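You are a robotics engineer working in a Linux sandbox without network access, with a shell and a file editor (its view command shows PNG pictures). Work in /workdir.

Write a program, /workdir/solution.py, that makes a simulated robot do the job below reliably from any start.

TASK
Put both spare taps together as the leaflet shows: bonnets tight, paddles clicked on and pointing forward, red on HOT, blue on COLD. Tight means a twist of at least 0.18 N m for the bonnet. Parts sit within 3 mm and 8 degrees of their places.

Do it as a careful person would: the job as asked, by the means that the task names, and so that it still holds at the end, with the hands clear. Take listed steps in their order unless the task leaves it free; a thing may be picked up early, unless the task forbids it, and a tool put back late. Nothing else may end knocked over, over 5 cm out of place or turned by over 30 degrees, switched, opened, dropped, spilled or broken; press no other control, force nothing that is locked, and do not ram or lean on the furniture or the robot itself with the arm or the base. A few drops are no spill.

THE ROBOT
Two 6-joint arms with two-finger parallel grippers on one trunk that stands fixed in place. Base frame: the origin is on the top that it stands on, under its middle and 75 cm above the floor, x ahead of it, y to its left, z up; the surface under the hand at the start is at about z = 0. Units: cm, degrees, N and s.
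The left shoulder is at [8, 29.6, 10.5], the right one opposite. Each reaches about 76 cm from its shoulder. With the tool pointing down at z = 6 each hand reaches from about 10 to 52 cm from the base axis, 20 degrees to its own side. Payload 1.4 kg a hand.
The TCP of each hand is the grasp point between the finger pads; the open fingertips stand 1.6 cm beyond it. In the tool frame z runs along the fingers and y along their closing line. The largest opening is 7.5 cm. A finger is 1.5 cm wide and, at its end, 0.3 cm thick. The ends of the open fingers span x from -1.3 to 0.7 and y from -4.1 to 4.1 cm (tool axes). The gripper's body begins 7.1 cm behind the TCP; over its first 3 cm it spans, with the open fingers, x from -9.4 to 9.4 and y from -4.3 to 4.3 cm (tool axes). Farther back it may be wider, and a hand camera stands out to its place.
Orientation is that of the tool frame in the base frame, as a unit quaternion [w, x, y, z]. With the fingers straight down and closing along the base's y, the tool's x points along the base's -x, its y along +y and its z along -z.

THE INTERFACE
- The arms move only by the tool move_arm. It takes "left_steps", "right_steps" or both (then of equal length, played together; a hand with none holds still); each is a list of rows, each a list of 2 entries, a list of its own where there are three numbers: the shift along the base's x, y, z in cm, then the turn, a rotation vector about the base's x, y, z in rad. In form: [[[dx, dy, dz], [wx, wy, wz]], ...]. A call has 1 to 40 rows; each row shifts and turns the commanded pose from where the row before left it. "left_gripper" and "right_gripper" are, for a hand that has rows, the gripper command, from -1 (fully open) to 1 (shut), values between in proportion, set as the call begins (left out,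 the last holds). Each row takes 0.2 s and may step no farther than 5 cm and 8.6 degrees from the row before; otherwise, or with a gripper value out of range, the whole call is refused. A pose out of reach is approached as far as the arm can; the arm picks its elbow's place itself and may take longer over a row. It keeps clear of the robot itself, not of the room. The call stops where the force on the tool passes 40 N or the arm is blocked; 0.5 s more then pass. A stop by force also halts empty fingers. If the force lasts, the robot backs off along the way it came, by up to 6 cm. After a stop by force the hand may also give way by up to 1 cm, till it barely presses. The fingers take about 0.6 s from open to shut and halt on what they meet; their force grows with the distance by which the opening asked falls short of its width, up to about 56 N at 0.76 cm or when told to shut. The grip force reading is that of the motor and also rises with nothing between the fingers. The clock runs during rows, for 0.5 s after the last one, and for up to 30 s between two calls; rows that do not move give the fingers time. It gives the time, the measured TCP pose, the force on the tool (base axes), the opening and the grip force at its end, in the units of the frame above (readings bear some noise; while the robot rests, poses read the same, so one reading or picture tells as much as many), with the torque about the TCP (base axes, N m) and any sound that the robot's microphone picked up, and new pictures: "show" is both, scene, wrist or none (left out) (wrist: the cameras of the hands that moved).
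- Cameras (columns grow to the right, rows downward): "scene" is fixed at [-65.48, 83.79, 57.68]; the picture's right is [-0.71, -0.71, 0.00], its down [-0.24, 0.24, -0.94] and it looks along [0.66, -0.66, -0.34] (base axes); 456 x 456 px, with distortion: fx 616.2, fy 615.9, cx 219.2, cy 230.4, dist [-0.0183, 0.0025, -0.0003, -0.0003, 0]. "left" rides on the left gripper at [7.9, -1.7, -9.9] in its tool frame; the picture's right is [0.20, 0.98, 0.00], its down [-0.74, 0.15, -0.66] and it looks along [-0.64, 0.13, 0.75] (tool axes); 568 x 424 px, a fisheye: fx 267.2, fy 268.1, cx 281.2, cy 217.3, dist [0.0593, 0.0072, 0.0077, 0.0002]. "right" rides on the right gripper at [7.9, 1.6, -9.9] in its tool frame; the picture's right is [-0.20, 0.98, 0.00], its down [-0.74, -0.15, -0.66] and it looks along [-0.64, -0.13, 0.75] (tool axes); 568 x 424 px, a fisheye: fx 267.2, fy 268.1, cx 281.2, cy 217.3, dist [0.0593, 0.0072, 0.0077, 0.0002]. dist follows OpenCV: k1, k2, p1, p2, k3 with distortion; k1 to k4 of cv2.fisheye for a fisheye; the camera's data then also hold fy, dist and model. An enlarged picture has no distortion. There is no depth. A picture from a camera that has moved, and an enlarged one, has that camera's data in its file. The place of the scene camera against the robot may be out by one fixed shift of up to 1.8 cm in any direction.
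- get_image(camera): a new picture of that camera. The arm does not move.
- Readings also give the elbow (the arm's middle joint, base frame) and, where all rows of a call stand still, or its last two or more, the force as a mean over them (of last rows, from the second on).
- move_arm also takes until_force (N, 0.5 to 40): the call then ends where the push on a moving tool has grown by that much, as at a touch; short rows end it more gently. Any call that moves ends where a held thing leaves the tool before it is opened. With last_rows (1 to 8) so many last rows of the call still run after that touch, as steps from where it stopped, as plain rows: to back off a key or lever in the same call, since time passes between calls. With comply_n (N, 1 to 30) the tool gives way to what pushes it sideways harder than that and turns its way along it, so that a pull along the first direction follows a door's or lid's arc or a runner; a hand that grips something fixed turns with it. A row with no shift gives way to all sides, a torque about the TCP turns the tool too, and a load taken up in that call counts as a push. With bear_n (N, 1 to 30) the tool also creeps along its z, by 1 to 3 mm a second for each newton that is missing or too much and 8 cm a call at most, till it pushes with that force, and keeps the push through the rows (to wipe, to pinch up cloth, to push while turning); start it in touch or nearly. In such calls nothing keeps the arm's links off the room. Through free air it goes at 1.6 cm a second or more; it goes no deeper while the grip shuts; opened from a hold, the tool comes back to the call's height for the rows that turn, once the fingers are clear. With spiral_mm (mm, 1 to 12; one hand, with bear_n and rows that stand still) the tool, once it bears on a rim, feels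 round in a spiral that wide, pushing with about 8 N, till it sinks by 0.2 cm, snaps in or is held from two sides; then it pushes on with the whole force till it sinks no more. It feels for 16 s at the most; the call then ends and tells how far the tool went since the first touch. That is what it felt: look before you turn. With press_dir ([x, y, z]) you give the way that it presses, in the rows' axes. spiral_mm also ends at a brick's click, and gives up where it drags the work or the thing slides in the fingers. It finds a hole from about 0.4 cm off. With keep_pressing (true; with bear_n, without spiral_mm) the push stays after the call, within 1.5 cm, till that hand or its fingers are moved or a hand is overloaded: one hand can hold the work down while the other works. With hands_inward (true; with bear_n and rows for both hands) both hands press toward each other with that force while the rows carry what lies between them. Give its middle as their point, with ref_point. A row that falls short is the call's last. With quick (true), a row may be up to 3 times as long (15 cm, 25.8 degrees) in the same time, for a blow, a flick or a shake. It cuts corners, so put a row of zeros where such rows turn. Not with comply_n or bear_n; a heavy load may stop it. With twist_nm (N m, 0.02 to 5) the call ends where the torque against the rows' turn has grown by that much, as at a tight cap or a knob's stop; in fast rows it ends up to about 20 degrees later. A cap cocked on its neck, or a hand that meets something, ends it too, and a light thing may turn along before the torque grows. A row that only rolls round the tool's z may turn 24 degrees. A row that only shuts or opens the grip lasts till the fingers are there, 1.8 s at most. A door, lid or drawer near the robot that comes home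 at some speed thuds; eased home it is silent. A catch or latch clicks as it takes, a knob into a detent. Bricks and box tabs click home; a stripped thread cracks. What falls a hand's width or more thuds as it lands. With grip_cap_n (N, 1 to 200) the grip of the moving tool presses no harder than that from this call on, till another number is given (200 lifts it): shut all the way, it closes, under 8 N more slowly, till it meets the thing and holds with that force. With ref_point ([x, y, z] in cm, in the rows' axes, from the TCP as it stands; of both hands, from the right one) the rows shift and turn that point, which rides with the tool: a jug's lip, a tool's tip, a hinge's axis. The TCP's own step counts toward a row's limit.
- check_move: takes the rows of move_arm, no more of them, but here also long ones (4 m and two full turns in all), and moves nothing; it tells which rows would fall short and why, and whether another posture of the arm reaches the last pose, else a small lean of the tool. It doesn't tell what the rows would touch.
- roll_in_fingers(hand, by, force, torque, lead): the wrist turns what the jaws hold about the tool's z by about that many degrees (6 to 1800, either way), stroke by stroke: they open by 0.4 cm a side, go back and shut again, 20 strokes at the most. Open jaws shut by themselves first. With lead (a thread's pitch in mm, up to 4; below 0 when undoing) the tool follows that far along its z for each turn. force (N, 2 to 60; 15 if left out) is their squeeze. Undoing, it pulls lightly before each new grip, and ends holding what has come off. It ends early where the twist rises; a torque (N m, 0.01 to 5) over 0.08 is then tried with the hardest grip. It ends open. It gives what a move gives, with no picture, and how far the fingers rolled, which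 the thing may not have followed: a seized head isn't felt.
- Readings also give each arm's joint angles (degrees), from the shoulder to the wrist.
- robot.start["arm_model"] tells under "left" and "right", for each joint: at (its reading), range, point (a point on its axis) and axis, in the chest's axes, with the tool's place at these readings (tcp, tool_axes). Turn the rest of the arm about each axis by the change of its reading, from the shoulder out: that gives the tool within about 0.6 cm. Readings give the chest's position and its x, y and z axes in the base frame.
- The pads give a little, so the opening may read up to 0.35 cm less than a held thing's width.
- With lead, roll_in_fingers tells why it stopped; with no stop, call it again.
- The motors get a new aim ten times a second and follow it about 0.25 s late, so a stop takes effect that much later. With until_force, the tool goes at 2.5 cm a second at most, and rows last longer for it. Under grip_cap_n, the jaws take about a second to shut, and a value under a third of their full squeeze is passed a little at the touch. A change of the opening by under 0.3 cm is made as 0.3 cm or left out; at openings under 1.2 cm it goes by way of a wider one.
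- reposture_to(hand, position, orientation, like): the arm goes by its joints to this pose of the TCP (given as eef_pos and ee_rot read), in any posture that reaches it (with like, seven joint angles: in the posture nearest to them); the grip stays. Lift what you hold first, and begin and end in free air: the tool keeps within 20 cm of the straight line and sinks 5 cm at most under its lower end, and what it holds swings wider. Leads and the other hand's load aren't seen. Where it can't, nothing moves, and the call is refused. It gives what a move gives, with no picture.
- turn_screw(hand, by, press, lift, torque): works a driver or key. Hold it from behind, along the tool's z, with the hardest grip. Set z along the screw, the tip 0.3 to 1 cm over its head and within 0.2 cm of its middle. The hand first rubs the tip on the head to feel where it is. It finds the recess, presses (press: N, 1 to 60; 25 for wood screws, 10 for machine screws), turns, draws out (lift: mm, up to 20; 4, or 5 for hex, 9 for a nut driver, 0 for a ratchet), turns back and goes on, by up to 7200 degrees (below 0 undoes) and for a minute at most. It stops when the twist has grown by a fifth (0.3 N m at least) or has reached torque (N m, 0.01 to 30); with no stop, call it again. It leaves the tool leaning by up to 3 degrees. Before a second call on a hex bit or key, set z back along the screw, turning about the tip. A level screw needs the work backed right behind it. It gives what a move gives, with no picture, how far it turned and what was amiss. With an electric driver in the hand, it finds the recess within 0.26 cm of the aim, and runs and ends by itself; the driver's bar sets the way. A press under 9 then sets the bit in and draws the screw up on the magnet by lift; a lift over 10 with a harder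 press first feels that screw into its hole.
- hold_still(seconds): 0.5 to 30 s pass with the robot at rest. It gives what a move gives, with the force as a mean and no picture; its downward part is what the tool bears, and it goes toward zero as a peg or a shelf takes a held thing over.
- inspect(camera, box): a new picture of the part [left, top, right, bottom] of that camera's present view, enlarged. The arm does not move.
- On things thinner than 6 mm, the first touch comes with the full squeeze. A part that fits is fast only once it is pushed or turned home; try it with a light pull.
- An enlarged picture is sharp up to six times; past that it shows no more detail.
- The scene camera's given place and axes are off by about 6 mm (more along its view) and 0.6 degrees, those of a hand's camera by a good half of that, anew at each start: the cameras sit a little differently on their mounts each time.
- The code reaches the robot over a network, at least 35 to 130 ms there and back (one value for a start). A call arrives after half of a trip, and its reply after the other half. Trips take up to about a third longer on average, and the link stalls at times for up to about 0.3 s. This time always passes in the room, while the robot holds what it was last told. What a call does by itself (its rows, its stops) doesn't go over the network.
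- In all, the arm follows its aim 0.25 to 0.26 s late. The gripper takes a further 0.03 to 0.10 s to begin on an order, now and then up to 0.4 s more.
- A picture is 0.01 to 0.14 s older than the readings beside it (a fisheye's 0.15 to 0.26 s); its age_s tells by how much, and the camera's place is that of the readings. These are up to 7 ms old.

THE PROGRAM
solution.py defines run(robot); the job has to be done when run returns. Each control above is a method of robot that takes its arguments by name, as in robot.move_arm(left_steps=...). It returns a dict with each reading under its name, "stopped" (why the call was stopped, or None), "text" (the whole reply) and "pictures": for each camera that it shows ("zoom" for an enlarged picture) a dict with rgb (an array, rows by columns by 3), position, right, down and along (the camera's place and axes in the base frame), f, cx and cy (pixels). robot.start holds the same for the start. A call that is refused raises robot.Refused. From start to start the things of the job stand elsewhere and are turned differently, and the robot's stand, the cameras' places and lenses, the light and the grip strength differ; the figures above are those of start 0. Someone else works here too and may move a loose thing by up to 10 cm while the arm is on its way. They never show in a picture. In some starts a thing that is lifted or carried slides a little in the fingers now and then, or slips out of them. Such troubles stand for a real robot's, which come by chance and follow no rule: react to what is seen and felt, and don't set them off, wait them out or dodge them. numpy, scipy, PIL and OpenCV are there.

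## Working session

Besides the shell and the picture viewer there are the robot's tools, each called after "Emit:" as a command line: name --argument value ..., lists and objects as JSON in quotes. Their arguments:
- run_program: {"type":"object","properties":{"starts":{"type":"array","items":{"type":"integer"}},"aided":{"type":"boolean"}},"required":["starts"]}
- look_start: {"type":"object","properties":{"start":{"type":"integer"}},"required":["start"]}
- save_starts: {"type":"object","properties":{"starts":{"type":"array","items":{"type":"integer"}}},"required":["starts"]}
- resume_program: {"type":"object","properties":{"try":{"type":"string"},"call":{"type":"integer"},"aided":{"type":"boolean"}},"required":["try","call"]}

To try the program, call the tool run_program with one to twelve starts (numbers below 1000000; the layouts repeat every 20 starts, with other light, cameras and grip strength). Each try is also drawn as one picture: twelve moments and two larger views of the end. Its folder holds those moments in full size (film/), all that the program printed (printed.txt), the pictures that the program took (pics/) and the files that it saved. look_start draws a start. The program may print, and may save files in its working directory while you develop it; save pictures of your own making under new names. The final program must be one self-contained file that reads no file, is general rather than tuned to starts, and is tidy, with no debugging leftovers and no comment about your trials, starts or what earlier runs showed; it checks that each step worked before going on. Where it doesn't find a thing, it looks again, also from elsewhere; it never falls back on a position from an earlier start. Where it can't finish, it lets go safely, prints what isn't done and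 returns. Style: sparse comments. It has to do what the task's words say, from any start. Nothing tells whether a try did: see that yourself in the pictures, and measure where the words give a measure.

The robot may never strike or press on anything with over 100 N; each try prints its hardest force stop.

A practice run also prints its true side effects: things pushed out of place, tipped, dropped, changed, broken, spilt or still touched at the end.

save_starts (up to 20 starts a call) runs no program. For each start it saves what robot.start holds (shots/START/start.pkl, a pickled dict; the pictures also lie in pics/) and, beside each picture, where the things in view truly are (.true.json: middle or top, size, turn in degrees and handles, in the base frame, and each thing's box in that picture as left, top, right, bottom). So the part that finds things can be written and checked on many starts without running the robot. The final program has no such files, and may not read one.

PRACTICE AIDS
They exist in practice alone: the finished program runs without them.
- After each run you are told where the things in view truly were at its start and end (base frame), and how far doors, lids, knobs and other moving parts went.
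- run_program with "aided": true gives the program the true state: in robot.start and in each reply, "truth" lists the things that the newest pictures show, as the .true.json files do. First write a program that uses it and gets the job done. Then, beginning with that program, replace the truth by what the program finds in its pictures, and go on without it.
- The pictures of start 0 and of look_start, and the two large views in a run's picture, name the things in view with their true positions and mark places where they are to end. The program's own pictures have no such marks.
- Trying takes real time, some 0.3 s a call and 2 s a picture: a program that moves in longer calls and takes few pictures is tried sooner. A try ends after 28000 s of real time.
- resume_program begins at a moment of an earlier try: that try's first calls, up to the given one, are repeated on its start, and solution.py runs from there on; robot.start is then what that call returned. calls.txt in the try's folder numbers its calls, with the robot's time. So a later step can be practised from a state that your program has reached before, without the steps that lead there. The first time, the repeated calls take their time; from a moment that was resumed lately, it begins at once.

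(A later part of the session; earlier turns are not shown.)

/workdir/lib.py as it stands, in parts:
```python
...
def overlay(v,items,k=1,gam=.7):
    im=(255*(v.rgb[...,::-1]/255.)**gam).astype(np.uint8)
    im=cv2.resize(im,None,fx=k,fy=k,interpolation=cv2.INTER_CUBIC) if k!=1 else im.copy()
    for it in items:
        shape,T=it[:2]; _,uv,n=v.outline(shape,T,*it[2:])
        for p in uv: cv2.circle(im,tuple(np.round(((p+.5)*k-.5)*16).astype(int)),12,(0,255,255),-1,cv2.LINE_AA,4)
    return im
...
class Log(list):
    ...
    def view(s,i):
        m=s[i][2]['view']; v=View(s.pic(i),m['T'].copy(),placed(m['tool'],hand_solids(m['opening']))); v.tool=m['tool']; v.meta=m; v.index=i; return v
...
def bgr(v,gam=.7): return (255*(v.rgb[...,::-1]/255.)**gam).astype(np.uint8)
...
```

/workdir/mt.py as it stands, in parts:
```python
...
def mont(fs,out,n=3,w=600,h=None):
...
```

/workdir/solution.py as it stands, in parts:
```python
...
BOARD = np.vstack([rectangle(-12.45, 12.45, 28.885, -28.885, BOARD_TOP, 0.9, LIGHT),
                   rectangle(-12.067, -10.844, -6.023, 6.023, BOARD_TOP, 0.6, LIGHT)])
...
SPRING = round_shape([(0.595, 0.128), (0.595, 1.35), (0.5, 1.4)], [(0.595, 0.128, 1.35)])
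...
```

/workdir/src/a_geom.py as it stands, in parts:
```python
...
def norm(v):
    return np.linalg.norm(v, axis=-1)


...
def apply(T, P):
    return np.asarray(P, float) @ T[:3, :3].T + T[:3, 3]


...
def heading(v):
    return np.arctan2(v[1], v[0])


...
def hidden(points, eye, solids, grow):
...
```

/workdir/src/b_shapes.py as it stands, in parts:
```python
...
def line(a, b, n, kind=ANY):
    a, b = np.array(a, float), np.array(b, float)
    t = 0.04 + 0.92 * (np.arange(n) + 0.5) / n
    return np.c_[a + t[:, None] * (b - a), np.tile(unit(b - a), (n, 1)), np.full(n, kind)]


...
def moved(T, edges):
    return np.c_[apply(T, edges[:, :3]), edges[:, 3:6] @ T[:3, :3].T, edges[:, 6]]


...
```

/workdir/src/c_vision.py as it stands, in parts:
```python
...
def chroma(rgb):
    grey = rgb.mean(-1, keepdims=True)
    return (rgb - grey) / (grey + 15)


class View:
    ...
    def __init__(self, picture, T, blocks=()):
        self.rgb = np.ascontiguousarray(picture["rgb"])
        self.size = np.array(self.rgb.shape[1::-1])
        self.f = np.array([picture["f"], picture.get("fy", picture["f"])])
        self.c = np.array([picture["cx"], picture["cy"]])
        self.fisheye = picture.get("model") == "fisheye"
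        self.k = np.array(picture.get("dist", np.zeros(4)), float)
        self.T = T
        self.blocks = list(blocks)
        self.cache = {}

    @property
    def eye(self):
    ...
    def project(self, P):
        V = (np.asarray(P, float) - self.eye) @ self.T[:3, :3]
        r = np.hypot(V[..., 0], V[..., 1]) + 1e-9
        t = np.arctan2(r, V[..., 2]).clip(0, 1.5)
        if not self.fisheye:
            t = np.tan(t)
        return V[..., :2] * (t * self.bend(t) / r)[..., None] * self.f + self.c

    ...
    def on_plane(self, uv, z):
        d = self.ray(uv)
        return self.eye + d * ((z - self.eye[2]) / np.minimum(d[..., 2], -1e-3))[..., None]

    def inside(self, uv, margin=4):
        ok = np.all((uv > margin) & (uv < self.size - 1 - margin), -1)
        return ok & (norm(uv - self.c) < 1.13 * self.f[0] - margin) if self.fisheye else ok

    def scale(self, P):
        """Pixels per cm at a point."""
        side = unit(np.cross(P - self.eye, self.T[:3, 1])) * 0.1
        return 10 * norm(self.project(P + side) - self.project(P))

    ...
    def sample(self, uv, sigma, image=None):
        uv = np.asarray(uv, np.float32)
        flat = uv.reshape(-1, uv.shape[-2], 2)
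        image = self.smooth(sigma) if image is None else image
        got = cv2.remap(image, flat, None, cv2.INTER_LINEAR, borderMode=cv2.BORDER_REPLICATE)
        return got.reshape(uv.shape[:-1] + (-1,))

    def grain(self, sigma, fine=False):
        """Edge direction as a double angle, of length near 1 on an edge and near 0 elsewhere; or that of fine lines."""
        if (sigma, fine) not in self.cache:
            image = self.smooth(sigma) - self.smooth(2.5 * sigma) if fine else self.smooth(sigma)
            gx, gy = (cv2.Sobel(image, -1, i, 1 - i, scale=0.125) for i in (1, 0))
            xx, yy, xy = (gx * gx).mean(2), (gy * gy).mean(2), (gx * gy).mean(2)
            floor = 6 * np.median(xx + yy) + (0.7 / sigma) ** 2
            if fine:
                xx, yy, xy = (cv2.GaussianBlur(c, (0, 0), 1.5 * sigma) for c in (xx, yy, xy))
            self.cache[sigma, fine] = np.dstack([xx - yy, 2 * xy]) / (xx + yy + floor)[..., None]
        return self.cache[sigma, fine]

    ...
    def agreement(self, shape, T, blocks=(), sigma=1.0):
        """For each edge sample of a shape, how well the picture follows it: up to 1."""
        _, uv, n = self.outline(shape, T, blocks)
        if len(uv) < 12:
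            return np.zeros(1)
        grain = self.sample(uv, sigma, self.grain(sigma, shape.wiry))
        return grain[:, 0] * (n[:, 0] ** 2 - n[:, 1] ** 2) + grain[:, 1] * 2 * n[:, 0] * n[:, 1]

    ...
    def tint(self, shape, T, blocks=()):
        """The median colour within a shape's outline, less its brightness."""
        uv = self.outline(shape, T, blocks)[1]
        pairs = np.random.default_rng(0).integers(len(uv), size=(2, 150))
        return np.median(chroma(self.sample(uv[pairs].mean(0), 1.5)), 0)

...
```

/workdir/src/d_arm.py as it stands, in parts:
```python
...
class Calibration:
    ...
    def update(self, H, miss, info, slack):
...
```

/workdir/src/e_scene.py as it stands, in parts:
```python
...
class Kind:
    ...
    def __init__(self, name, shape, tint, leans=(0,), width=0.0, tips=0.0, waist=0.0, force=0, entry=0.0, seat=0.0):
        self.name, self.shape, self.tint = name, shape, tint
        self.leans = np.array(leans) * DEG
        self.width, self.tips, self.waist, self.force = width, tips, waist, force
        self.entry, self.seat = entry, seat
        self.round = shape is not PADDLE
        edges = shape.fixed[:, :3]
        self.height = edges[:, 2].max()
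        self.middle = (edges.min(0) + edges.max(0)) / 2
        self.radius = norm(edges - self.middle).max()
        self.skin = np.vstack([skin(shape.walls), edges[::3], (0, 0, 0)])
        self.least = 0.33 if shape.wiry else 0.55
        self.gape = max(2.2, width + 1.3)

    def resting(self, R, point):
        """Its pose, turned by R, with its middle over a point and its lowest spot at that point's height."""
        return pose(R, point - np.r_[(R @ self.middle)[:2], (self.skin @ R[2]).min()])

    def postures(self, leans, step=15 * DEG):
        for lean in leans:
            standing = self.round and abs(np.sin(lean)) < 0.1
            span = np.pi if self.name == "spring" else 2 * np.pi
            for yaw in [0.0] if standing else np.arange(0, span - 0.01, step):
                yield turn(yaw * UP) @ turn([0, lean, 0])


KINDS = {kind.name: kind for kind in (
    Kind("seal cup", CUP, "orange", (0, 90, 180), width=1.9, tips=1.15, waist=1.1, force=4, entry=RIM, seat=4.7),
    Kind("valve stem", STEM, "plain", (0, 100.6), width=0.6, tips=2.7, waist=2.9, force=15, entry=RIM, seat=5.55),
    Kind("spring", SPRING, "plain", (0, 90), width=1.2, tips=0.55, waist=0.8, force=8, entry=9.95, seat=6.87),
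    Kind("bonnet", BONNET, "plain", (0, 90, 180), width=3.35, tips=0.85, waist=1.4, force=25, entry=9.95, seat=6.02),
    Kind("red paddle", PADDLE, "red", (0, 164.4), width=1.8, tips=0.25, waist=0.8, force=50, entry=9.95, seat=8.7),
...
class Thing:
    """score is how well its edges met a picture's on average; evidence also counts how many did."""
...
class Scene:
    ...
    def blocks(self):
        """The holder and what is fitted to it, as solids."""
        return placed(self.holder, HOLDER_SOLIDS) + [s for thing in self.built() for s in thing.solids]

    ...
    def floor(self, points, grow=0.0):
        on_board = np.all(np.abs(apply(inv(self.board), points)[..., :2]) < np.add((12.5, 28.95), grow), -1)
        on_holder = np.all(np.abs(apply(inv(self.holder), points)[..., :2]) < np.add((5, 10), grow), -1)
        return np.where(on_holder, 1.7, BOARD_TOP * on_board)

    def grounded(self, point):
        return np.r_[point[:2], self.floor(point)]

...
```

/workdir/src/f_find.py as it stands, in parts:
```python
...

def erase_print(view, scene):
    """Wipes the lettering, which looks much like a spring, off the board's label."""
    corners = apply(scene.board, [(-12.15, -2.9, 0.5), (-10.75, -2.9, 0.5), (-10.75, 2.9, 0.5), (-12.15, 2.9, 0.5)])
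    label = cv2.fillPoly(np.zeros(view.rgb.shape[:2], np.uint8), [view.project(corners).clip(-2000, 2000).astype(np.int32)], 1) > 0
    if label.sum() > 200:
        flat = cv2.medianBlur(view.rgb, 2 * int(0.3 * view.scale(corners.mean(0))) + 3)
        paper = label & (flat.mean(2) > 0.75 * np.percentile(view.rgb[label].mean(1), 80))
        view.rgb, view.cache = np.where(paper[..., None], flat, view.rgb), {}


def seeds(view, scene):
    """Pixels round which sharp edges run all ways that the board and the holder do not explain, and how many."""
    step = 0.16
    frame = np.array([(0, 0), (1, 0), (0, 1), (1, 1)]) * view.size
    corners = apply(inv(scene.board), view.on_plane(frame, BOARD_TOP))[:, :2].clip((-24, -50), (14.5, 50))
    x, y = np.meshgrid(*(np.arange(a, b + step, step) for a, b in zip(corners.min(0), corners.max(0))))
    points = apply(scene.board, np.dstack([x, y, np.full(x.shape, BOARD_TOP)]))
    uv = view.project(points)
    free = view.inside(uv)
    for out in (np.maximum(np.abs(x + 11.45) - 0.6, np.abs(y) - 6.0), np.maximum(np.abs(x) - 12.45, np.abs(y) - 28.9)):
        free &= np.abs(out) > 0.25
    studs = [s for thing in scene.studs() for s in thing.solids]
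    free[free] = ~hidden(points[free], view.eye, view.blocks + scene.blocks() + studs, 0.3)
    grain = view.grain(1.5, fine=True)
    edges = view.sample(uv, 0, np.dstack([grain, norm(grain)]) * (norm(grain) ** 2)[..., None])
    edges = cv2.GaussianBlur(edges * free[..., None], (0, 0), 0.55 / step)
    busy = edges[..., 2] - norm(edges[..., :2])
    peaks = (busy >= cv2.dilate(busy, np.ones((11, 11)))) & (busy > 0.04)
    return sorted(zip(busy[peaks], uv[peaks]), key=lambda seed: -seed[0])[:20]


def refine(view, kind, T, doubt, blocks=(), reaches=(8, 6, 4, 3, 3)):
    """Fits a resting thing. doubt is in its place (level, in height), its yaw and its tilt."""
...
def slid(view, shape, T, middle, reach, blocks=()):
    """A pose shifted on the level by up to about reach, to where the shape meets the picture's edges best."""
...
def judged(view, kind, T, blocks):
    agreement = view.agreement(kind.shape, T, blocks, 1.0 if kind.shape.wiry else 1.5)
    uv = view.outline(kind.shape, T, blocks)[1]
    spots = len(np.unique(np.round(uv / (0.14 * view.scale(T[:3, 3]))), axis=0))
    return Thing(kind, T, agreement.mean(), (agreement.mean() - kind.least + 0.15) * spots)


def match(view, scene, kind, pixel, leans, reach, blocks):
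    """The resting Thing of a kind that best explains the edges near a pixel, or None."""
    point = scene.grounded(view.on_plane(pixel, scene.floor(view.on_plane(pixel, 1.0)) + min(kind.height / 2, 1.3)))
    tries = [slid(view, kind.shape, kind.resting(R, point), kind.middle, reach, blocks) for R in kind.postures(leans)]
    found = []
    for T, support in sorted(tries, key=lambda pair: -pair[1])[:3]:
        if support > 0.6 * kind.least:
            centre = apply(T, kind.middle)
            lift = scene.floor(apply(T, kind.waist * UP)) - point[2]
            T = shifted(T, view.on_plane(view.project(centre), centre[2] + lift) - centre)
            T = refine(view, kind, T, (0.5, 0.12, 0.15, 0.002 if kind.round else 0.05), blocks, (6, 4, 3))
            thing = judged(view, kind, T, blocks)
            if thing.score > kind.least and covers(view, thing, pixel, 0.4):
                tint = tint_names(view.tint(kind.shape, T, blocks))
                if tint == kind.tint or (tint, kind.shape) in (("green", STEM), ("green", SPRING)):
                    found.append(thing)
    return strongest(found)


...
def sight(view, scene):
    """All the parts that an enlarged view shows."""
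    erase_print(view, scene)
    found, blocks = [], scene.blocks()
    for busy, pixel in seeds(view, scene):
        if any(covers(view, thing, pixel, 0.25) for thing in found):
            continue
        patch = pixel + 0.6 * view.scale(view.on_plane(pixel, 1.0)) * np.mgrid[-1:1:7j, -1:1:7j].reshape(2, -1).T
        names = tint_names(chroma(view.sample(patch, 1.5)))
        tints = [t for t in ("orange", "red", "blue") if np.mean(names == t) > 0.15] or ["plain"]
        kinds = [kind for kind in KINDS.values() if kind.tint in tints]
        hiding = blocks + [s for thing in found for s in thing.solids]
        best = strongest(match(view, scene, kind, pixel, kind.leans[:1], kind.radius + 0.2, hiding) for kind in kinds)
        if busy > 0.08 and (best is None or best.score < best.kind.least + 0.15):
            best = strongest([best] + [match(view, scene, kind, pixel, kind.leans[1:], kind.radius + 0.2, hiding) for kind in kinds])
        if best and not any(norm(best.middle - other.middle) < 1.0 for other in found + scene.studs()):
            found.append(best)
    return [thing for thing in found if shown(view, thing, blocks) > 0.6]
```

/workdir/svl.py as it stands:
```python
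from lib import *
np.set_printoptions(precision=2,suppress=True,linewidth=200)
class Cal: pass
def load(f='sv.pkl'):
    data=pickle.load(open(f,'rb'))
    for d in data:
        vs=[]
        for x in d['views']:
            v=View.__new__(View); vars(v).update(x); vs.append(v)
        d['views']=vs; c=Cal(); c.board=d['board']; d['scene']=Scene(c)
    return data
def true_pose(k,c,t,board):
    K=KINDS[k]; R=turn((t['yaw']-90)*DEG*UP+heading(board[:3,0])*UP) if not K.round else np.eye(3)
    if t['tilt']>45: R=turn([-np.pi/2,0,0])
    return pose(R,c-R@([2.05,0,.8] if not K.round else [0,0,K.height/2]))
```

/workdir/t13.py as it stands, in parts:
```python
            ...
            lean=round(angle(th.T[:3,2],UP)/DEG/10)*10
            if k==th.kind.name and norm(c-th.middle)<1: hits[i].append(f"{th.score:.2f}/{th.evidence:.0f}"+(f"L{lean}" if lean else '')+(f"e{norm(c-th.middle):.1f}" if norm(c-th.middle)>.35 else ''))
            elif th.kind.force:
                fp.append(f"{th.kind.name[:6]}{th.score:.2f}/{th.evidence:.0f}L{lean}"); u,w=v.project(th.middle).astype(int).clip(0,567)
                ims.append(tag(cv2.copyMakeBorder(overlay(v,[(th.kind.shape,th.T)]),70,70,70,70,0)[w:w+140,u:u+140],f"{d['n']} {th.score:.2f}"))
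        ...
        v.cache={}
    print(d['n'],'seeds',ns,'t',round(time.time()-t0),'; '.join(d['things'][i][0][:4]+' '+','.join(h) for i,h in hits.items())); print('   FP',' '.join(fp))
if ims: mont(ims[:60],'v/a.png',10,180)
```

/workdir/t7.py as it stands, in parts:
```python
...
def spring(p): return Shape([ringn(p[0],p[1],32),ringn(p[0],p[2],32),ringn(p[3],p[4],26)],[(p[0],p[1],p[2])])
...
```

View /workdir/v/a.png

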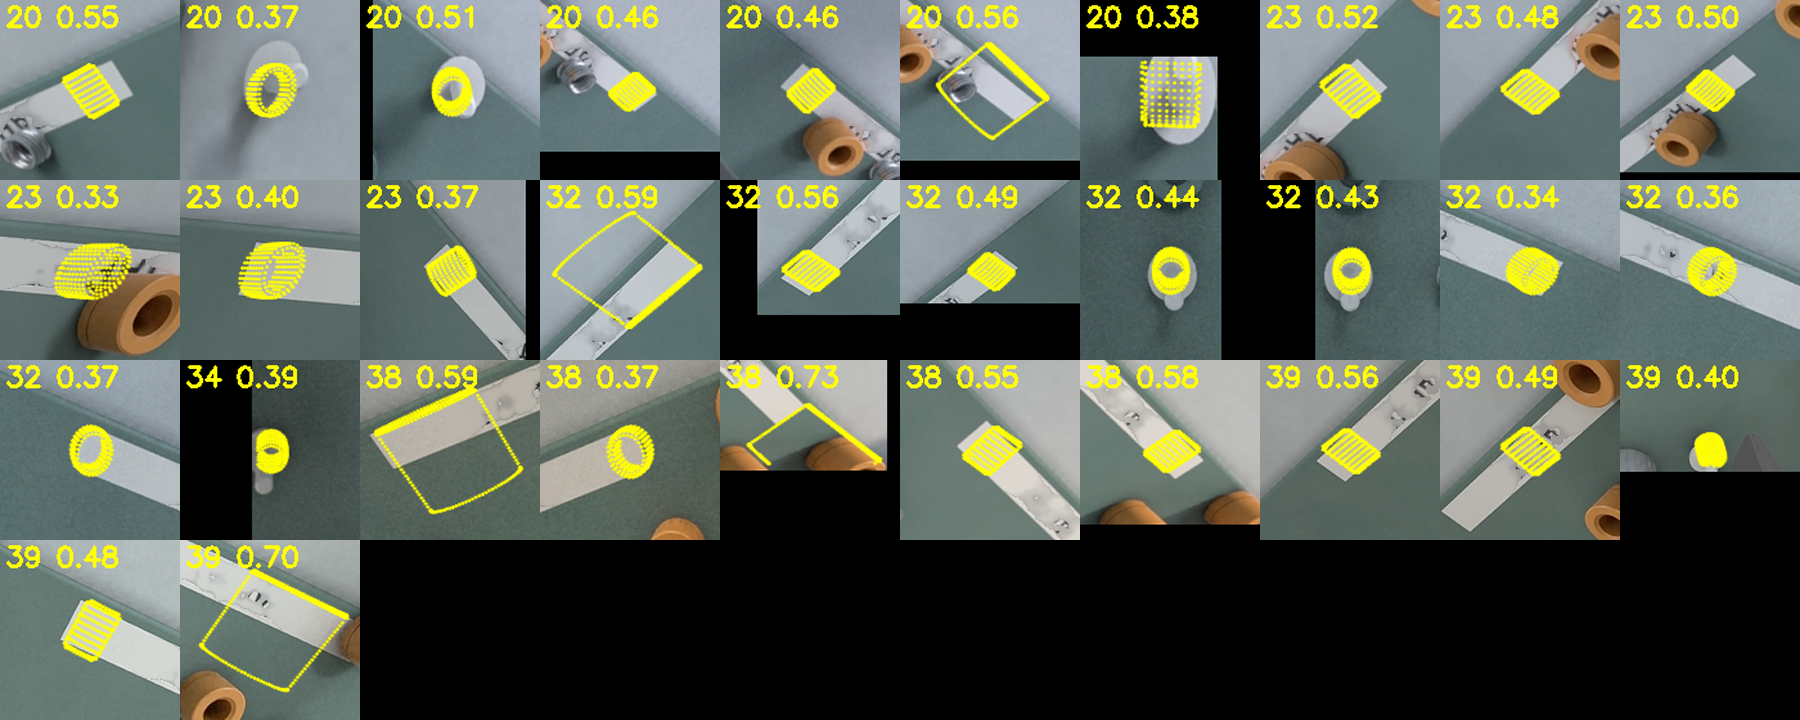

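```bash
cd /workdir && python3 - <<'E'
s=open('src/c_vision.py').read()
s=s.replace('''            self.cache[sigma, fine] = np.dstack([xx - yy, 2 * xy]) / (xx + yy + floor)[..., None]
''','''            grain = np.dstack([xx - yy, 2 * xy]) / (xx + yy + floor)[..., None]
            self.cache[sigma, fine] = grain - self.known * (grain * self.known).sum(2, keepdims=True).clip(0)
''')
s=s.replace('''        self.cache = {}

    @property''','''        self.known = np.float32(0)  # the grain of edges that are explained already
        self.cache = {}

    @property''')
open('src/c_vision.py','w').write(s)
s=open('src/f_find.py').read()
a=s.index('def erase_print('); b=s.index('def seeds(')
s=s[:a]+'''def erase_board(view, scene):
    """Mutes the edges of the board and its label, and wipes off the lettering, which looks much like a spring."""
    view.known, view.cache = np.zeros((*view.rgb.shape[:2], 2), np.float32), {}
    for edge in moved(scene.board, np.vstack([BOARD, BOARD[:-30] - [0, 0, 0.4, 0, 0, 0, 0]])):
        ends = view.project(edge[:3] + np.outer((-0.45, 0.45), edge[3:6]))
        if view.inside(ends, -20).all():
            a = 2 * heading(ends[1] - ends[0])
            cv2.line(view.known, *ends.round().astype(int).tolist(), (-np.cos(a), -np.sin(a)), int(0.25 * view.scale(edge[:3])) + 6)
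    corners = apply(scene.board, [(-12.15, -2.9, 0.5), (-10.75, -2.9, 0.5), (-10.75, 2.9, 0.5), (-12.15, 2.9, 0.5)])
    label = cv2.fillPoly(np.zeros(view.rgb.shape[:2], np.uint8), [view.project(corners).clip(-2000, 2000).astype(np.int32)], 1) > 0
    if label.sum() > 200:
        size = 2 * int(0.3 * view.scale(corners.mean(0))) + 3
        paper = label & (cv2.medianBlur(view.rgb, size).mean(2) > 0.65 * np.percentile(view.rgb[label].mean(1), 80))
        wiped = cv2.morphologyEx(view.rgb, cv2.MORPH_CLOSE, np.ones((size // 2, size // 2)))
        view.rgb = np.where(paper[..., None], wiped, view.rgb)


'''+s[b:]
s=s.replace("erase_print(view","erase_board(view")
s=s.replace('''    for out in (np.maximum(np.abs(x + 11.45) - 0.6, np.abs(y) - 6.0), np.maximum(np.abs(x) - 12.45, np.abs(y) - 28.9)):
        free &= np.abs(out) > 0.25
''','')
s=s.replace('''    return Thing(kind, T, agreement.mean(), (agreement.mean() - kind.least + 0.15) * spots)''','''    thing = Thing(kind, T, agreement.mean(), (agreement.mean() - kind.least + 0.15) * spots * (0.5 if kind.shape.wiry else 1))
    g = norm(view.sample(uv, 0, view.grain(1.0, True))) if len(uv) else np.zeros(1)
    thing.q = (np.percentile(agreement, 25), np.percentile(g, 15))
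    return thing''')
open('src/f_find.py','w').write(s)
s=open('svl.py').read()
s=s.replace("vars(v).update(x);","vars(v).update(x); v.known=np.float32(0);")
open('svl.py','w').write(s)
s=open('t13.py').read()
s=s.replace('''{th.evidence:.0f}"+(f"L''','''{th.evidence:.0f}"+(f"q{th.q[0]:.2f},{th.q[1]:.2f}" if th.kind.shape.wiry else '')+(f"L''').replace('''{th.evidence:.0f}L{lean}")''','''{th.evidence:.0f}L{lean}q{th.q[0]:.2f},{th.q[1]:.2f}")''').replace("','.join(h)","' '.join(h)")
open('t13.py','w').write(s)
E
rm -f v/a.png; timeout 560 python3 -u t13.py | sed -E 's/seal [^;]*; //g; s/bonn [^;]*; //g'
```

```text
20 seeds 88 t 17 valv 0.72/26 0.59/13 0.82/31; valv 0.69/22 0.68/15; spri ; spri 0.41/12q0.22,0.30 0.34/8q0.12,0.20L90e0.8; red  0.85/89 0.79/80 0.80/87; blue 0.75/64 0.79/73 0.78/68 0.78/68
   FP 
23 seeds 106 t 24 valv 0.61/20; valv 0.87/39 0.84/35 0.80/28 0.85/37; spri 0.73/24q0.64,0.60 0.49/16q0.35,0.43 0.50/16q0.34,0.43; spri 0.69/23q0.56,0.54e0.4 0.61/22q0.41,0.48 0.54/19q0.40,0.51 0.50/17q0.39,0.50 0.54/20q0.41,0.47 0.66/22q0.54,0.53; red  0.67/38L170e0.5 0.88/97 0.83/88 0.84/87; blue 0.80/78
   FP 
32 seeds 114 t 22 valv 0.84/36 0.86/38 0.84/34; valv 0.79/29 0.66/19 0.68/21 0.82/33 0.79/34; spri 0.58/18q0.43,0.46 0.52/18q0.36,0.47; spri 0.64/22q0.47,0.50 0.58/19q0.44,0.47 0.60/19q0.47,0.49 0.52/17q0.32,0.36; red  0.70/60 0.78/78 0.80/76 0.75/48 0.79/76 0.79/71; blue 0.84/95 0.82/65 0.88/72 0.82/88
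   FP 
34 seeds 82 t 20 valv 0.61/17e0.5 0.68/22 0.64/20; valv 0.80/32 0.76/19 0.78/33 0.76/34; spri 0.42/13q0.22,0.30 0.45/12q0.28,0.37 0.36/8q0.17,0.27; spri 0.71/24q0.58,0.58 0.63/23q0.54,0.51; red  0.82/82 0.78/75; blue 0.72/65e0.4 0.84/90 0.73/42
   FP 
38 seeds 83 t 17 valv 0.73/29 0.82/33 0.82/34; valv 0.82/23 0.87/37 0.85/33; spri 0.43/13q0.28,0.35 0.46/14q0.21,0.36; spri 0.50/16q0.31,0.35; red  0.84/87 0.82/78; blue 0.56/25e0.7 0.63/40L10 0.65/48e0.4 0.60/40e0.5
   FP 
39 seeds 86 t 15 valv 0.81/40 0.79/22 0.78/37e0.7; valv 0.75/33 0.77/27 0.72/32; spri 0.93/22q0.94,0.92 0.95/24q0.94,0.94 0.73/26q0.64,0.60 0.74/26q0.66,0.62e0.5; spri 0.91/29q0.90,0.87 0.91/26q0.90,0.86 0.75/28q0.67,0.66; red  0.85/96 0.84/92 0.85/85; blue 0.72/64
   FP 
```

```bash
cd /workdir && cat > t18.py <<'E'
from svl import *
D=load(); d=D[0]; ims=[]; K=KINDS['spring']
for k,c,t in d['things']:
    if k!='spring': continue
    print(c,t['tilt'])
    for v in d['views']:
        if v.inside(v.project(c),20) and not hidden(c[None],v.eye,v.blocks+d['scene'].blocks(),0.3)[0]:
            erase_board(v,d['scene']); sd=[(round(float(b),2),round(norm(p-v.project(c))/v.scale(c),1)) for b,p in seeds(v,d['scene']) if norm(p-v.project(c))<60]
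            T=true_pose(k,c,t,d['board']); T,s=slid(v,SPRING,T,K.middle,.5); th=judged(v,K,T,[])
            print('  ',sd,round(s,2),round(th.score,2),v.tint(SPRING,T),v.scale(c))
            u,w=v.project(c).astype(int); h=50
            g=v.grain(1.0,True); gi=cv2.cvtColor(np.dstack([(np.arctan2(g[...,1],g[...,0])/np.pi*90)%180,255+0*g[...,0],255*norm(g)]).astype(np.uint8),cv2.COLOR_HSV2BGR)
            for im in (bgr(v),gi,overlay(v,[(SPRING,T)])): ims.append(cv2.resize(cv2.copyMakeBorder(im,h,h,h,h,0)[w:w+2*h,u:u+2*h],(260,260)))
mont(ims,'v/a.png',6,260)
E
rm -f v/a.png; timeout 200 python3 t18.py
```

```text
[26.51 31.32  0.6 ] 90
   [(0.06, np.float64(0.6))] 0.35 0.34 [-0.06  0.    0.06] 23.133528521834066
   [(0.05, np.float64(0.9))] 0.31 0.28 [-0.06  0.    0.06] 19.25704743373457
   [(0.05, np.float64(0.8)), (0.05, np.float64(0.8))] 0.35 0.34 [-0.06  0.01  0.06] 20.459265726227414
   [(0.06, np.float64(0.6))] 0.36 0.32 [-0.06  0.01  0.06] 23.363427428742117
[17.63  2.84  1.2 ] 0
   [(0.18, np.float64(0.6))] 0.45 0.42 [-0.06  0.01  0.05] 25.159779019102245
   [(0.42, np.float64(2.6)), (0.2, np.float64(1.5)), (0.18, np.float64(2.9)), (0.16, np.float64(0.7))] 0.35 0.34 [-0.06 -0.02  0.07] 19.48764613767709
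```

View /workdir/v/a.png

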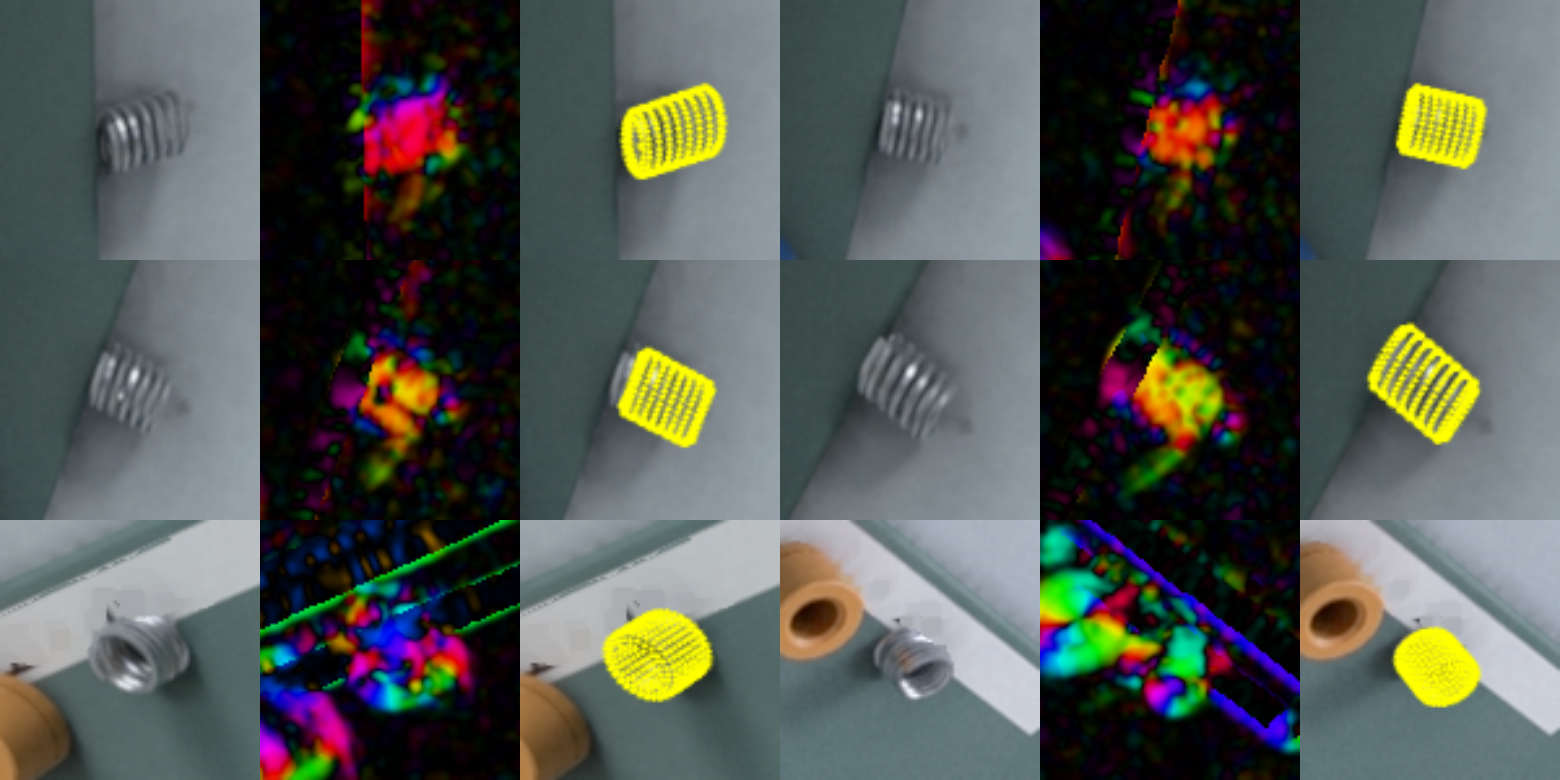

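```bash
cd /workdir && sed -i 's/busy = edges\[..., 2\] - norm(edges\[..., :2\])/busy = edges[..., 2] - 0.75 * norm(edges[..., :2])/; s/(busy > 0.04)/(busy > 0.05)/; s/int(0.25 \* view.scale(edge\[:3\])) + 6/int(0.2 * view.scale(edge[:3])) + 9/' src/f_find.py && sed -i 's/self.least = 0.33 if/self.least = 0.26 if/' src/e_scene.py && rm -f v/a.png; timeout 560 python3 -u t13.py | sed -E 's/seal [^;]*; //g; s/bonn [^;]*; //g; s/; red .*//'
```

```text
20 seeds 132 t 21 valv 0.72/26 0.59/13 0.82/31; valv 0.69/22 0.67/15; spri ; spri 0.40/15q0.21,0.30 0.33/12q0.10,0.26
   FP 
23 seeds 136 t 25 valv 0.61/20; valv 0.87/39 0.84/35 0.80/28 0.85/37; spri 0.73/27q0.64,0.60 0.49/20q0.35,0.43 0.47/19q0.30,0.42; spri 0.69/26q0.56,0.54e0.4 0.61/26q0.41,0.48 0.54/23q0.40,0.51 0.50/21q0.39,0.50 0.54/23q0.41,0.47 0.66/25q0.54,0.53
   FP spring0.32/9L0q0.06,0.44
32 seeds 139 t 21 valv 0.84/36 0.86/38 0.84/34; valv 0.79/29 0.66/19 0.68/21 0.82/33 0.79/34; spri 0.58/21q0.43,0.46 0.52/22q0.35,0.47; spri 0.64/26q0.47,0.50 0.58/23q0.44,0.47 0.60/22q0.47,0.49 0.51/20q0.30,0.35
   FP spring0.29/7L0q-0.01,0.01
34 seeds 115 t 20 valv 0.60/17e0.5 0.68/22 0.63/20; valv 0.80/32 0.76/19 0.78/33 0.76/34; spri 0.42/17q0.22,0.30 0.45/14q0.28,0.37 0.36/12q0.17,0.27; spri 0.71/27q0.58,0.58 0.63/26q0.54,0.51
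   FP 
38 seeds 99 t 16 valv 0.73/29 0.82/33 0.82/33; valv 0.82/23 0.87/37 0.85/33; spri 0.43/16q0.28,0.35 0.46/17q0.21,0.36; spri 0.50/19q0.31,0.35
   FP 
39 seeds 126 t 18 valv 0.81/40 0.79/22 0.78/37e0.7; valv 0.75/33 0.77/27 0.72/32; spri 0.93/24q0.94,0.92 0.95/26q0.94,0.94 0.72/28q0.62,0.59 0.74/29q0.65,0.62e0.5; spri 0.91/32q0.90,0.87 0.91/28q0.90,0.85 0.75/32q0.68,0.66
   FP 
```

```bash
cd /workdir && cat > t18.py <<'E'
from svl import *
D=load(); d=D[0]; ims=[]; K=KINDS['spring']
for k,c,t in d['things']:
    if k!='spring' or not t['tilt']: continue
    for v in d['views']:
        if v.inside(v.project(c),20) and not hidden(c[None],v.eye,v.blocks+d['scene'].blocks(),0.3)[0]:
            erase_board(v,d['scene']); sd=[(round(float(b),2),p) for b,p in seeds(v,d['scene']) if norm(p-v.project(c))<60]
            print(sd,v.project(c))
            for b,p in sd:
                point=d['scene'].grounded(v.on_plane(p,d['scene'].floor(v.on_plane(p,1.0))+.7))
                tr=[slid(v,SPRING,K.resting(R,point),K.middle,K.radius+.2,[]) for R in K.postures(K.leans[1:])]
                print(np.array([s for T,s in tr]))
                T=max(tr,key=lambda x:x[1])[0]; T2=refine(v,K,T,(0.5,0.12,0.15,0.002),[],(6,4,3)); print(judged(v,K,T,[]).score,judged(v,K,T2,[]).score,apply(T2,K.middle)-c,v.tint(SPRING,T2))
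E
timeout 200 python3 t18.py
```

```text
[(0.07, array([287.74, 331.89]))] [277.96 339.52]
[0.08 0.09 0.14 0.15 0.2  0.23 0.33 0.3  0.18 0.07 0.02 0.03]
0.3317349840739438 0.3305840601394965 [ 0.07  0.41 -0.02] [-0.06  0.    0.06]
[(0.06, array([ 63.67, 361.24]))] [ 54.49 375.14]
[0.05 0.07 0.1  0.09 0.16 0.27 0.32 0.32 0.23 0.13 0.05 0.03]
0.32621789431981074 0.2964399203678934 [-0.07  0.47 -0.01] [-0.07  0.01  0.06]
[(0.05, array([448.03, 355.47])), (0.05, array([460.52, 332.55]))] [456.8  344.55]
[0.08 0.05 0.07 0.09 0.1  0.25 0.33 0.28 0.2  0.11 0.08 0.06]
0.31647862965080625 0.30728527462200295 [-0.05 -0.09 -0.02] [-0.06  0.01  0.06]
[0.07 0.05 0.06 0.07 0.12 0.27 0.33 0.29 0.21 0.11 0.07 0.06]
0.3345664660516836 0.3262376771402789 [-0.03  0.3   0.  ] [-0.06  0.01  0.06]
[(0.08, array([345.37, 286.06]))] [356.14 282.35]
[0.08 0.06 0.04 0.02 0.09 0.28 0.31 0.3  0.21 0.13 0.11 0.08]
0.3114475405526135 0.30947428388220793 [-0.02 -0.12 -0.02] [-0.06  0.01  0.06]
```

```bash
cd /workdir && sed -i 's/grain = view.grain(1.5, fine=True)/grain = view.grain(1.0, fine=True)/; s/if busy > 0.08 and (best is None or best.score < best.kind.least + 0.15):/if best is None or best.score < best.kind.least + 0.15:/; s/(busy > 0.05)/(busy > 0.06)/' src/f_find.py && rm -f v/a.png; timeout 560 python3 -u t13.py | sed -E 's/q[-0-9.]+,[0-9.]+//g; s/\/[0-9]+//g'
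```

```text
20 seeds 104 t 18 seal 0.67 0.66; seal 0.89 0.87 0.90; valv 0.72 0.59 0.82; valv 0.69 0.67; spri 0.30L90e0.4 0.32L90e0.6 0.31L90 0.31L90; spri 0.41 0.33; bonn 0.78 0.82 0.87 0.89; bonn 0.86 0.77 0.85; red  0.85 0.79 0.80; blue 0.74 0.79 0.78 0.78
   FP 
23 seeds 104 t 18 seal 0.77 0.70 0.79; seal 0.86 0.70; valv 0.61; valv 0.87 0.84 0.80 0.85; spri 0.73 0.49 0.48; spri 0.69e0.4 0.61 0.54 0.50 0.54 0.66; bonn 0.89; bonn 0.89 0.90 0.88 0.90 0.92; red  0.90 0.88 0.83 0.83; blue 0.80
   FP spring0.32L0
32 seeds 102 t 15 seal 0.90 0.86 0.81; seal 0.90 0.88 0.83; valv 0.84 0.86 0.84; valv 0.79 0.66 0.68 0.82 0.79; spri 0.58 0.52; spri 0.64 0.58 0.60 0.51; bonn 0.80 0.84; bonn 0.86 0.86 0.87 0.83; red  0.78 0.80 0.79 0.79; blue 0.83 0.83 0.88 0.82
   FP spring0.29L0
34 seeds 53 t 14 seal 0.91 0.92 0.95; seal 0.74 0.91 0.93 0.90; valv 0.68 0.64; valv 0.81 0.76 0.78 0.76; spri 0.42 0.45 0.36; spri 0.71 0.63; bonn 0.84 0.81; bonn 0.84 0.79 0.62 0.78; red  0.75; blue 0.57L160e0.5 0.73
   FP 
38 seeds 74 t 13 seal 0.79 0.78 0.78; seal 0.89 0.85; valv 0.73 0.82 0.82; valv 0.82 0.87 0.85; spri 0.43 0.46; spri 0.50; bonn 0.75 0.75 0.80 0.78; bonn 0.88 0.86 0.86; red  0.84 0.82; blue 0.59L10 0.68 0.61e0.5
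   FP 
39 seeds 105 t 17 seal 0.74 0.88; seal 0.71 0.80; valv 0.81 0.79 0.78e0.7; valv 0.75 0.77 0.72; spri 0.93 0.95 0.72 0.74e0.5; spri 0.91 0.91 0.75; bonn 0.87 0.87e0.7; bonn 0.87 0.89 0.85 0.89; red  0.85 0.84 0.84; blue 0.73
   FP 
```

```bash
cd /workdir && python3 - <<'E'
s=open('src/f_find.py').read()
a=s.index('    grain = view.grain(1.0, fine=True)'); b=s.index('    peaks = ')
s=s[:a]+'''    busy = 0.15 * cv2.GaussianBlur(1.0 * free * (norm(chroma(view.sample(uv, 1.5))) > 0.35), (0, 0), 0.8 / step)
    for sigma in (1.0, 1.5):
        grain = view.grain(sigma, fine=True)
        edges = view.sample(uv, 0, np.dstack([grain, norm(grain)]) * (norm(grain) ** 2)[..., None])
        edges = cv2.GaussianBlur(edges * free[..., None], (0, 0), 0.55 / step)
        busy += (edges[..., 2] - 0.75 * norm(edges[..., :2])) / 2
'''+s[b:]
s=s.replace("(busy > 0.06)","(busy > 0.05)").replace("key=lambda seed: -seed[0])[:20]","key=lambda seed: -seed[0])[:24]")
a=s.index('    thing = Thing(kind, T, agreement.mean()'); b=s.index('def match(')
s=s[:a]+'''    return Thing(kind, T, agreement.mean(), (agreement.mean() - kind.least + 0.15) * spots * (0.5 if kind.shape.wiry else 1))


'''+s[b:]
s=s.replace('''    return sorted(zip(busy[peaks], uv[peaks]), key=lambda seed: -seed[0])[:24]''','''    return uv[peaks][np.argsort(-busy[peaks])[:24]]''').replace("for busy, pixel in seeds","for pixel in seeds").replace("do not explain, and how many.","do not explain, or colour shows.")
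open('src/f_find.py','w').write(s)
s=open('t13.py').read()
s=s.replace('''+(f"q{th.q[0]:.2f},{th.q[1]:.2f}" if th.kind.shape.wiry else '')''','').replace("q{th.q[0]:.2f},{th.q[1]:.2f}","")
open('t13.py','w').write(s)
E
rm -f v/a.png; timeout 560 python3 -u t13.py | sed -E 's/\/[0-9]+//g'; cat exp/common.py | head -150; ls exp
```

```text
20 seeds 115 t 20 seal 0.67 0.66; seal 0.89 0.87 0.90; valv 0.72 0.59 0.82; valv 0.69 0.67; spri 0.32L90 0.31L90e0.4 0.31L90 0.31L90; spri 0.41 0.33; bonn 0.78 0.82 0.87 0.89; bonn 0.86 0.77 0.85; red  0.84 0.79 0.80; blue 0.74 0.79 0.78 0.78
   FP 
23 seeds 122 t 27 seal 0.77 0.70 0.79; seal 0.86 0.70; valv 0.61; valv 0.87 0.84 0.80 0.85; spri 0.73 0.49 0.47; spri 0.69e0.4 0.61 0.54 0.51 0.54 0.66; bonn 0.89; bonn 0.89 0.90 0.88 0.90 0.92; red  0.90 0.88 0.83 0.83; blue 0.80
   FP spring0.32L0
32 seeds 121 t 22 seal 0.90 0.86 0.81; seal 0.90 0.88 0.83; valv 0.84 0.86 0.84; valv 0.79 0.66 0.68 0.82 0.79; spri 0.58 0.52; spri 0.64 0.58 0.60 0.51; bonn 0.80 0.84; bonn 0.86 0.86 0.87 0.83; red  0.84 0.79 0.80 0.75 0.79 0.79; blue 0.83 0.82 0.88 0.82
   FP spring0.29L0
34 seeds 87 t 21 seal 0.91 0.92 0.95; seal 0.74 0.91 0.93 0.90; valv 0.60e0.5 0.68 0.63; valv 0.80 0.76 0.78 0.76; spri 0.42 0.45 0.36; spri 0.71 0.63; bonn 0.84 0.81; bonn 0.84 0.79 0.61 0.78; red  0.82 0.75 0.78; blue 0.72e0.4 0.56L160e0.6 0.73
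   FP 
38 seeds 90 t 18 seal 0.79 0.78 0.78; seal 0.89 0.85; valv 0.73 0.82 0.82; valv 0.82 0.87 0.85; spri 0.43 0.46; spri 0.50; bonn 0.75 0.75 0.80 0.78; bonn 0.88 0.86 0.86; red  0.84 0.82; blue 0.56e0.8 0.63L10 0.65e0.4 0.73e0.4
   FP 
39 seeds 117 t 21 seal 0.74 0.88; seal 0.71 0.80; valv 0.81 0.79 0.78e0.7; valv 0.75 0.77 0.72; spri 0.93 0.95 0.72 0.74e0.5; spri 0.91 0.91 0.75; bonn 0.87 0.87e0.7; bonn 0.87 0.89 0.85 0.89; red  0.85 0.84 0.85; blue 0.72
   FP 
HOLDER = Shape([LABELS, BOARD] + [moved(pose(p=t), BORE) for t in TAPS.values()], solids=HOLDER_SOLIDS[1:])
class X:
    def __init__(s, robot):
        s.link = Link(robot); s.arms = [Arm(s.link, h) for h in SIDE]; s.cal = Calibration(s.arms); s.found = False; s.seen = {a: 0 for a in s.arms}; s.truth = {}; s.start = robot.start; s.mem = {}
        s.keep(robot.start)
    def keep(s, r):
        t = r.get("truth") or []
        if isinstance(t, dict): t = sum((v["things"] if isinstance(v, dict) else v for v in t.values()), [])
        for th in t:
            s.truth.setdefault(th["name"], [])
            if not any(norm(np.array(o["centre"]) - th["centre"]) < 1.5 for o in s.truth[th["name"]]): s.truth[th["name"]].append(th)
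    def fingers(s):
        for a in s.arms:
            zs = [a.zoom(apply(a.pose, (0, k * 3.75, 0.3)), 2.4) for k in (1, -1)]
            print(a.name, "fingers", s.cal.see_fingers(a, [a.view(a.lens)] + zs), a.x[14:])
    def learn(s, a):
        v = a.look(); s.keep(s.link.last); g = None
        if s.seen[a] < 2:
            m, g = find_labels(v, (28, 0), (8, 25))
            if m < 0.5: print(a.name, "no labels", m); return v
            if not s.found: s.cal.place = np.r_[g[:2, 3], 0]; s.found = True
        before = inv(v.T) @ s.cal.holder; tool = inv(a.mount())
        T = s.cal.see_holder(a, v, HOLDER, guess=g)
        if T is None: print(a.name, "holder fit failed"); return v
        s.seen[a] += 1; e = gap(inv(before) @ tool, inv(inv(v.T) @ T) @ tool)
        print(a.name, "holder", round(v.support(HOLDER, T), 2), e[:3] * 10, e[3:] / DEG, s.cal.place)
        LOG[v.index][2]["view"].update(T=v.T.copy(), tool=a.pose, x=a.x.copy(), holder=T)
        return v
    def go(s, a, goal, z=13.0, **k):
        p = a.pose; path = []
        if p[2, 3] < z - 0.5: path = a.line(shifted(p, (z - p[2, 3]) * UP)); p = path[-1]
        over = shifted(goal, max(0, z - goal[2, 3]) * UP)
        path += a.arc(p, over)
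        if goal[2, 3] < z: path += a.arc(over, goal)
        r = a.move(path, **k)
        if "short" in r["text"]: print(r["text"][:400])
        return r
    def at(s, a, swing, r, z, roll=0, pitch=0):
        return a.unpolar(np.r_[-a.side * swing * DEG, r, z, -a.side * roll * DEG, 0, -pitch * DEG, 0])
    def park(s, a): s.go(a, s.at(a, -15, 20, 14))
    def survey(s, zooms=False):
        for a in s.arms:
            for c in ((45, 21, 16.5), (10, 21, 16.5), (30, 24, 14, 40), (55, 25, 14, -45), (-25, 21, 16.5)):
                s.go(a, s.at(a, *c)); s.learn(a)
                if zooms and len(c) == 3:
                    for b in ([84, 10, 284, 210], [284, 10, 484, 210]):
                        a.view(s.link.call("inspect", camera=a.name, box=b)["pictures"]["zoom"])
    def state(s, a, t=""):
        T = a.pose
        print(t, a.name, "t", s.link.last["time_s"], T[:3, 3], "lean", (T[:3, 2] + UP)[:2] / DEG, "F", a.reading("contact_force"), "M", a.reading("wrist_torque"), "open", a.opening, a.reading("finger_force"), s.link.last["stopped"])
    def save(s, name):
        st = dict(x=[a.x for a in s.arms], held=[a.held for a in s.arms], P=s.cal.P, place=s.cal.place, last={k: v for k, v in s.link.last.items() if k != "pictures"}, start=s.start, truth=s.truth, mem=s.mem)
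        pickle.dump(st, open(name + ".pkl", "wb")); print("checkpoint", name, "time", s.link.last["time_s"], "calls", sum(e[0] not in ("note", "start") for e in LOG))
    @classmethod
    def load(cls, robot, path):
        st = pickle.load(open(path, "rb"))
        class R: start = st["start"]
        s = cls(R); s.link.robot = robot; s.link.last.update(st["last"]); s.cal.P, s.cal.place = st["P"], st["place"]; s.truth = st["truth"]; s.mem = st["mem"]
        for a, x, h in zip(s.arms, st["x"], st["held"]): a.x, a.held = x, h; s.seen[a] = 5
        s.found = True; LOG.append(("start", {}, _pack(st["start"])))
        return s
    def place_fit(s, v, shape, T, reach, spread, blocks=()):
        c = apply(T, shape.fixed[:, :3].mean(0)); k = v.scale(c)
        sh, _ = v.slide(shape, T, reach * k, blocks, sigma=2.5)
        T1 = shifted(T, v.on_plane(v.project(c) + sh, c[2]) - c)
        T1, info = fit([v], shape, T1, spread, (8, 6, 4, 3, 3), blocks)
        return T1, v.support(shape, T1, blocks, 1.5)
    def pick(s, a, kind, shape, near, zg, force, op, yaw=None):
        t = min(s.truth[kind], key=lambda t: norm(np.array(t["centre"])[:2] - near)); c = np.array(t["centre"]); c[2] = t["foot_top_z"][0]
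        T = pose(p=c)
        if "paddle" in kind: T = pose(turn((t["yaw"] - 90) * DEG * UP), c) @ pose(p=(-2.05, 0, 0)); yaw = wrap(heading(T[:3, 0]) + np.pi)
        yaw = heading(c - a.base) if yaw is None else yaw
        mid = shape.fixed[:, :3].mean(0); rad = norm(shape.fixed[:, :3] - mid).max() + 1.0; note("part", kind=kind, at=T.copy())
        for h in (9, 3.0, 0):
            G = pose(tool_turn(yaw), T[:3, 3] + (zg + h) * UP); G[2, 3] = c[2] + zg + h
            if h == 9: s.go(a, G, opening=op); s.learn(a)
            else: a.move(a.line(G)); a.settle(G)
            v = a.zoom(apply(T, mid), rad); T, sup = s.place_fit(v, shape, pose(T[:3, :3], (*T[:2, 3], c[2])), 1.0, [1, 1, 0.3, .01, .01, .1 if "paddle" in kind else 1e-3])
            print(kind, h, T[:3, 3], round(sup, 2), "in hand", (inv(a.pose) @ T)[:3, 3])
        a.grip(0, force); s.state(a, "grip"); a.held = inv(a.pose) @ T; a.move(a.line(shifted(a.pose, 4 * UP)))
        v = a.zoom(apply(a.pose @ a.held, mid), rad); T, sup = s.place_fit(v, shape, a.pose @ a.held, 0.5, [1, 1, 0.3, .05, .05, .1 if "paddle" in kind else 1e-3])
        a.held = inv(a.pose) @ T; print("   held", a.held[:3, 3], a.held[:2, 2] / DEG, round(sup, 2))
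    def aim(s, a, shape, name, z, yaw, blocks=(), hs=(3.0, 0.4, 0.4, 0.4), tap=None):
        """bring the held part's origin to height z+h over the tap's axis"""
        tap = s.cal.holder @ pose(p=TAPS[name]) if tap is None else tap; mid = shape.fixed[:, :3].mean(0)
        for i, h in enumerate(hs):
            R = align(tool_turn(yaw) @ a.held[:3, 2], UP) @ tool_turn(yaw); G = pose(R, tap[:3, 3] + (z + h) * UP - R @ a.held[:3, 3])
            if i == 0: s.go(a, G, z=max(13, G[2, 3])); s.learn(a); tap = s.cal.holder @ pose(p=TAPS[name])
            else: a.move(a.line(G)); a.settle(G)
            T = a.pose @ a.held; lo, hi = apply(tap, (0, 0, 5.8)), apply(T, mid * [1, 1, 2])
            v = a.zoom((lo + hi) / 2, norm(hi - lo) * 0.36 + 1.4)
            T, s1 = s.place_fit(v, shape, T, 0.15, [.3, .3, 0.2, .03, .03, .1 if shape is PADDLE else 1e-3]); a.held = inv(a.pose) @ T
            if shape is not PADDLE or i == 0:
                tap, s2 = s.place_fit(v, TAP, tap, 0.4, [.5, .5, 0.1, .004, .004, 1e-3], placed(T, shape.solids) + placed(tap, blocks))
            off = T[:3, 3] - tap[:3, 3]; print("   aim", h, "off", off, "lean", T[:2, 2] / DEG, "held", a.held[:3, 3], "tap", tap[:3, 3], round(s1, 2), round(s2, 2))
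            if i and norm(off[:2]) < 0.035: break
        return tap
    def do(s, a, t, rows, **k):
        r = a.play(rows, **k); s.state(a, t)
        extra = [l for l in r["text"].split("\n") if not l.startswith(("left_", "right_", "time_s", "chest", "right joints", "left joints"))]
        if a.held is not None: print("      part at", (a.pose @ a.held)[:3, 3])
        if extra: print("      ", " | ".join(extra)[:500])
        return r
common.py
cur.py
e1_.py
e2_.py
e3_.py
e4_.py
e5_.py
e6_.py
e7_.py
e8_.py
```

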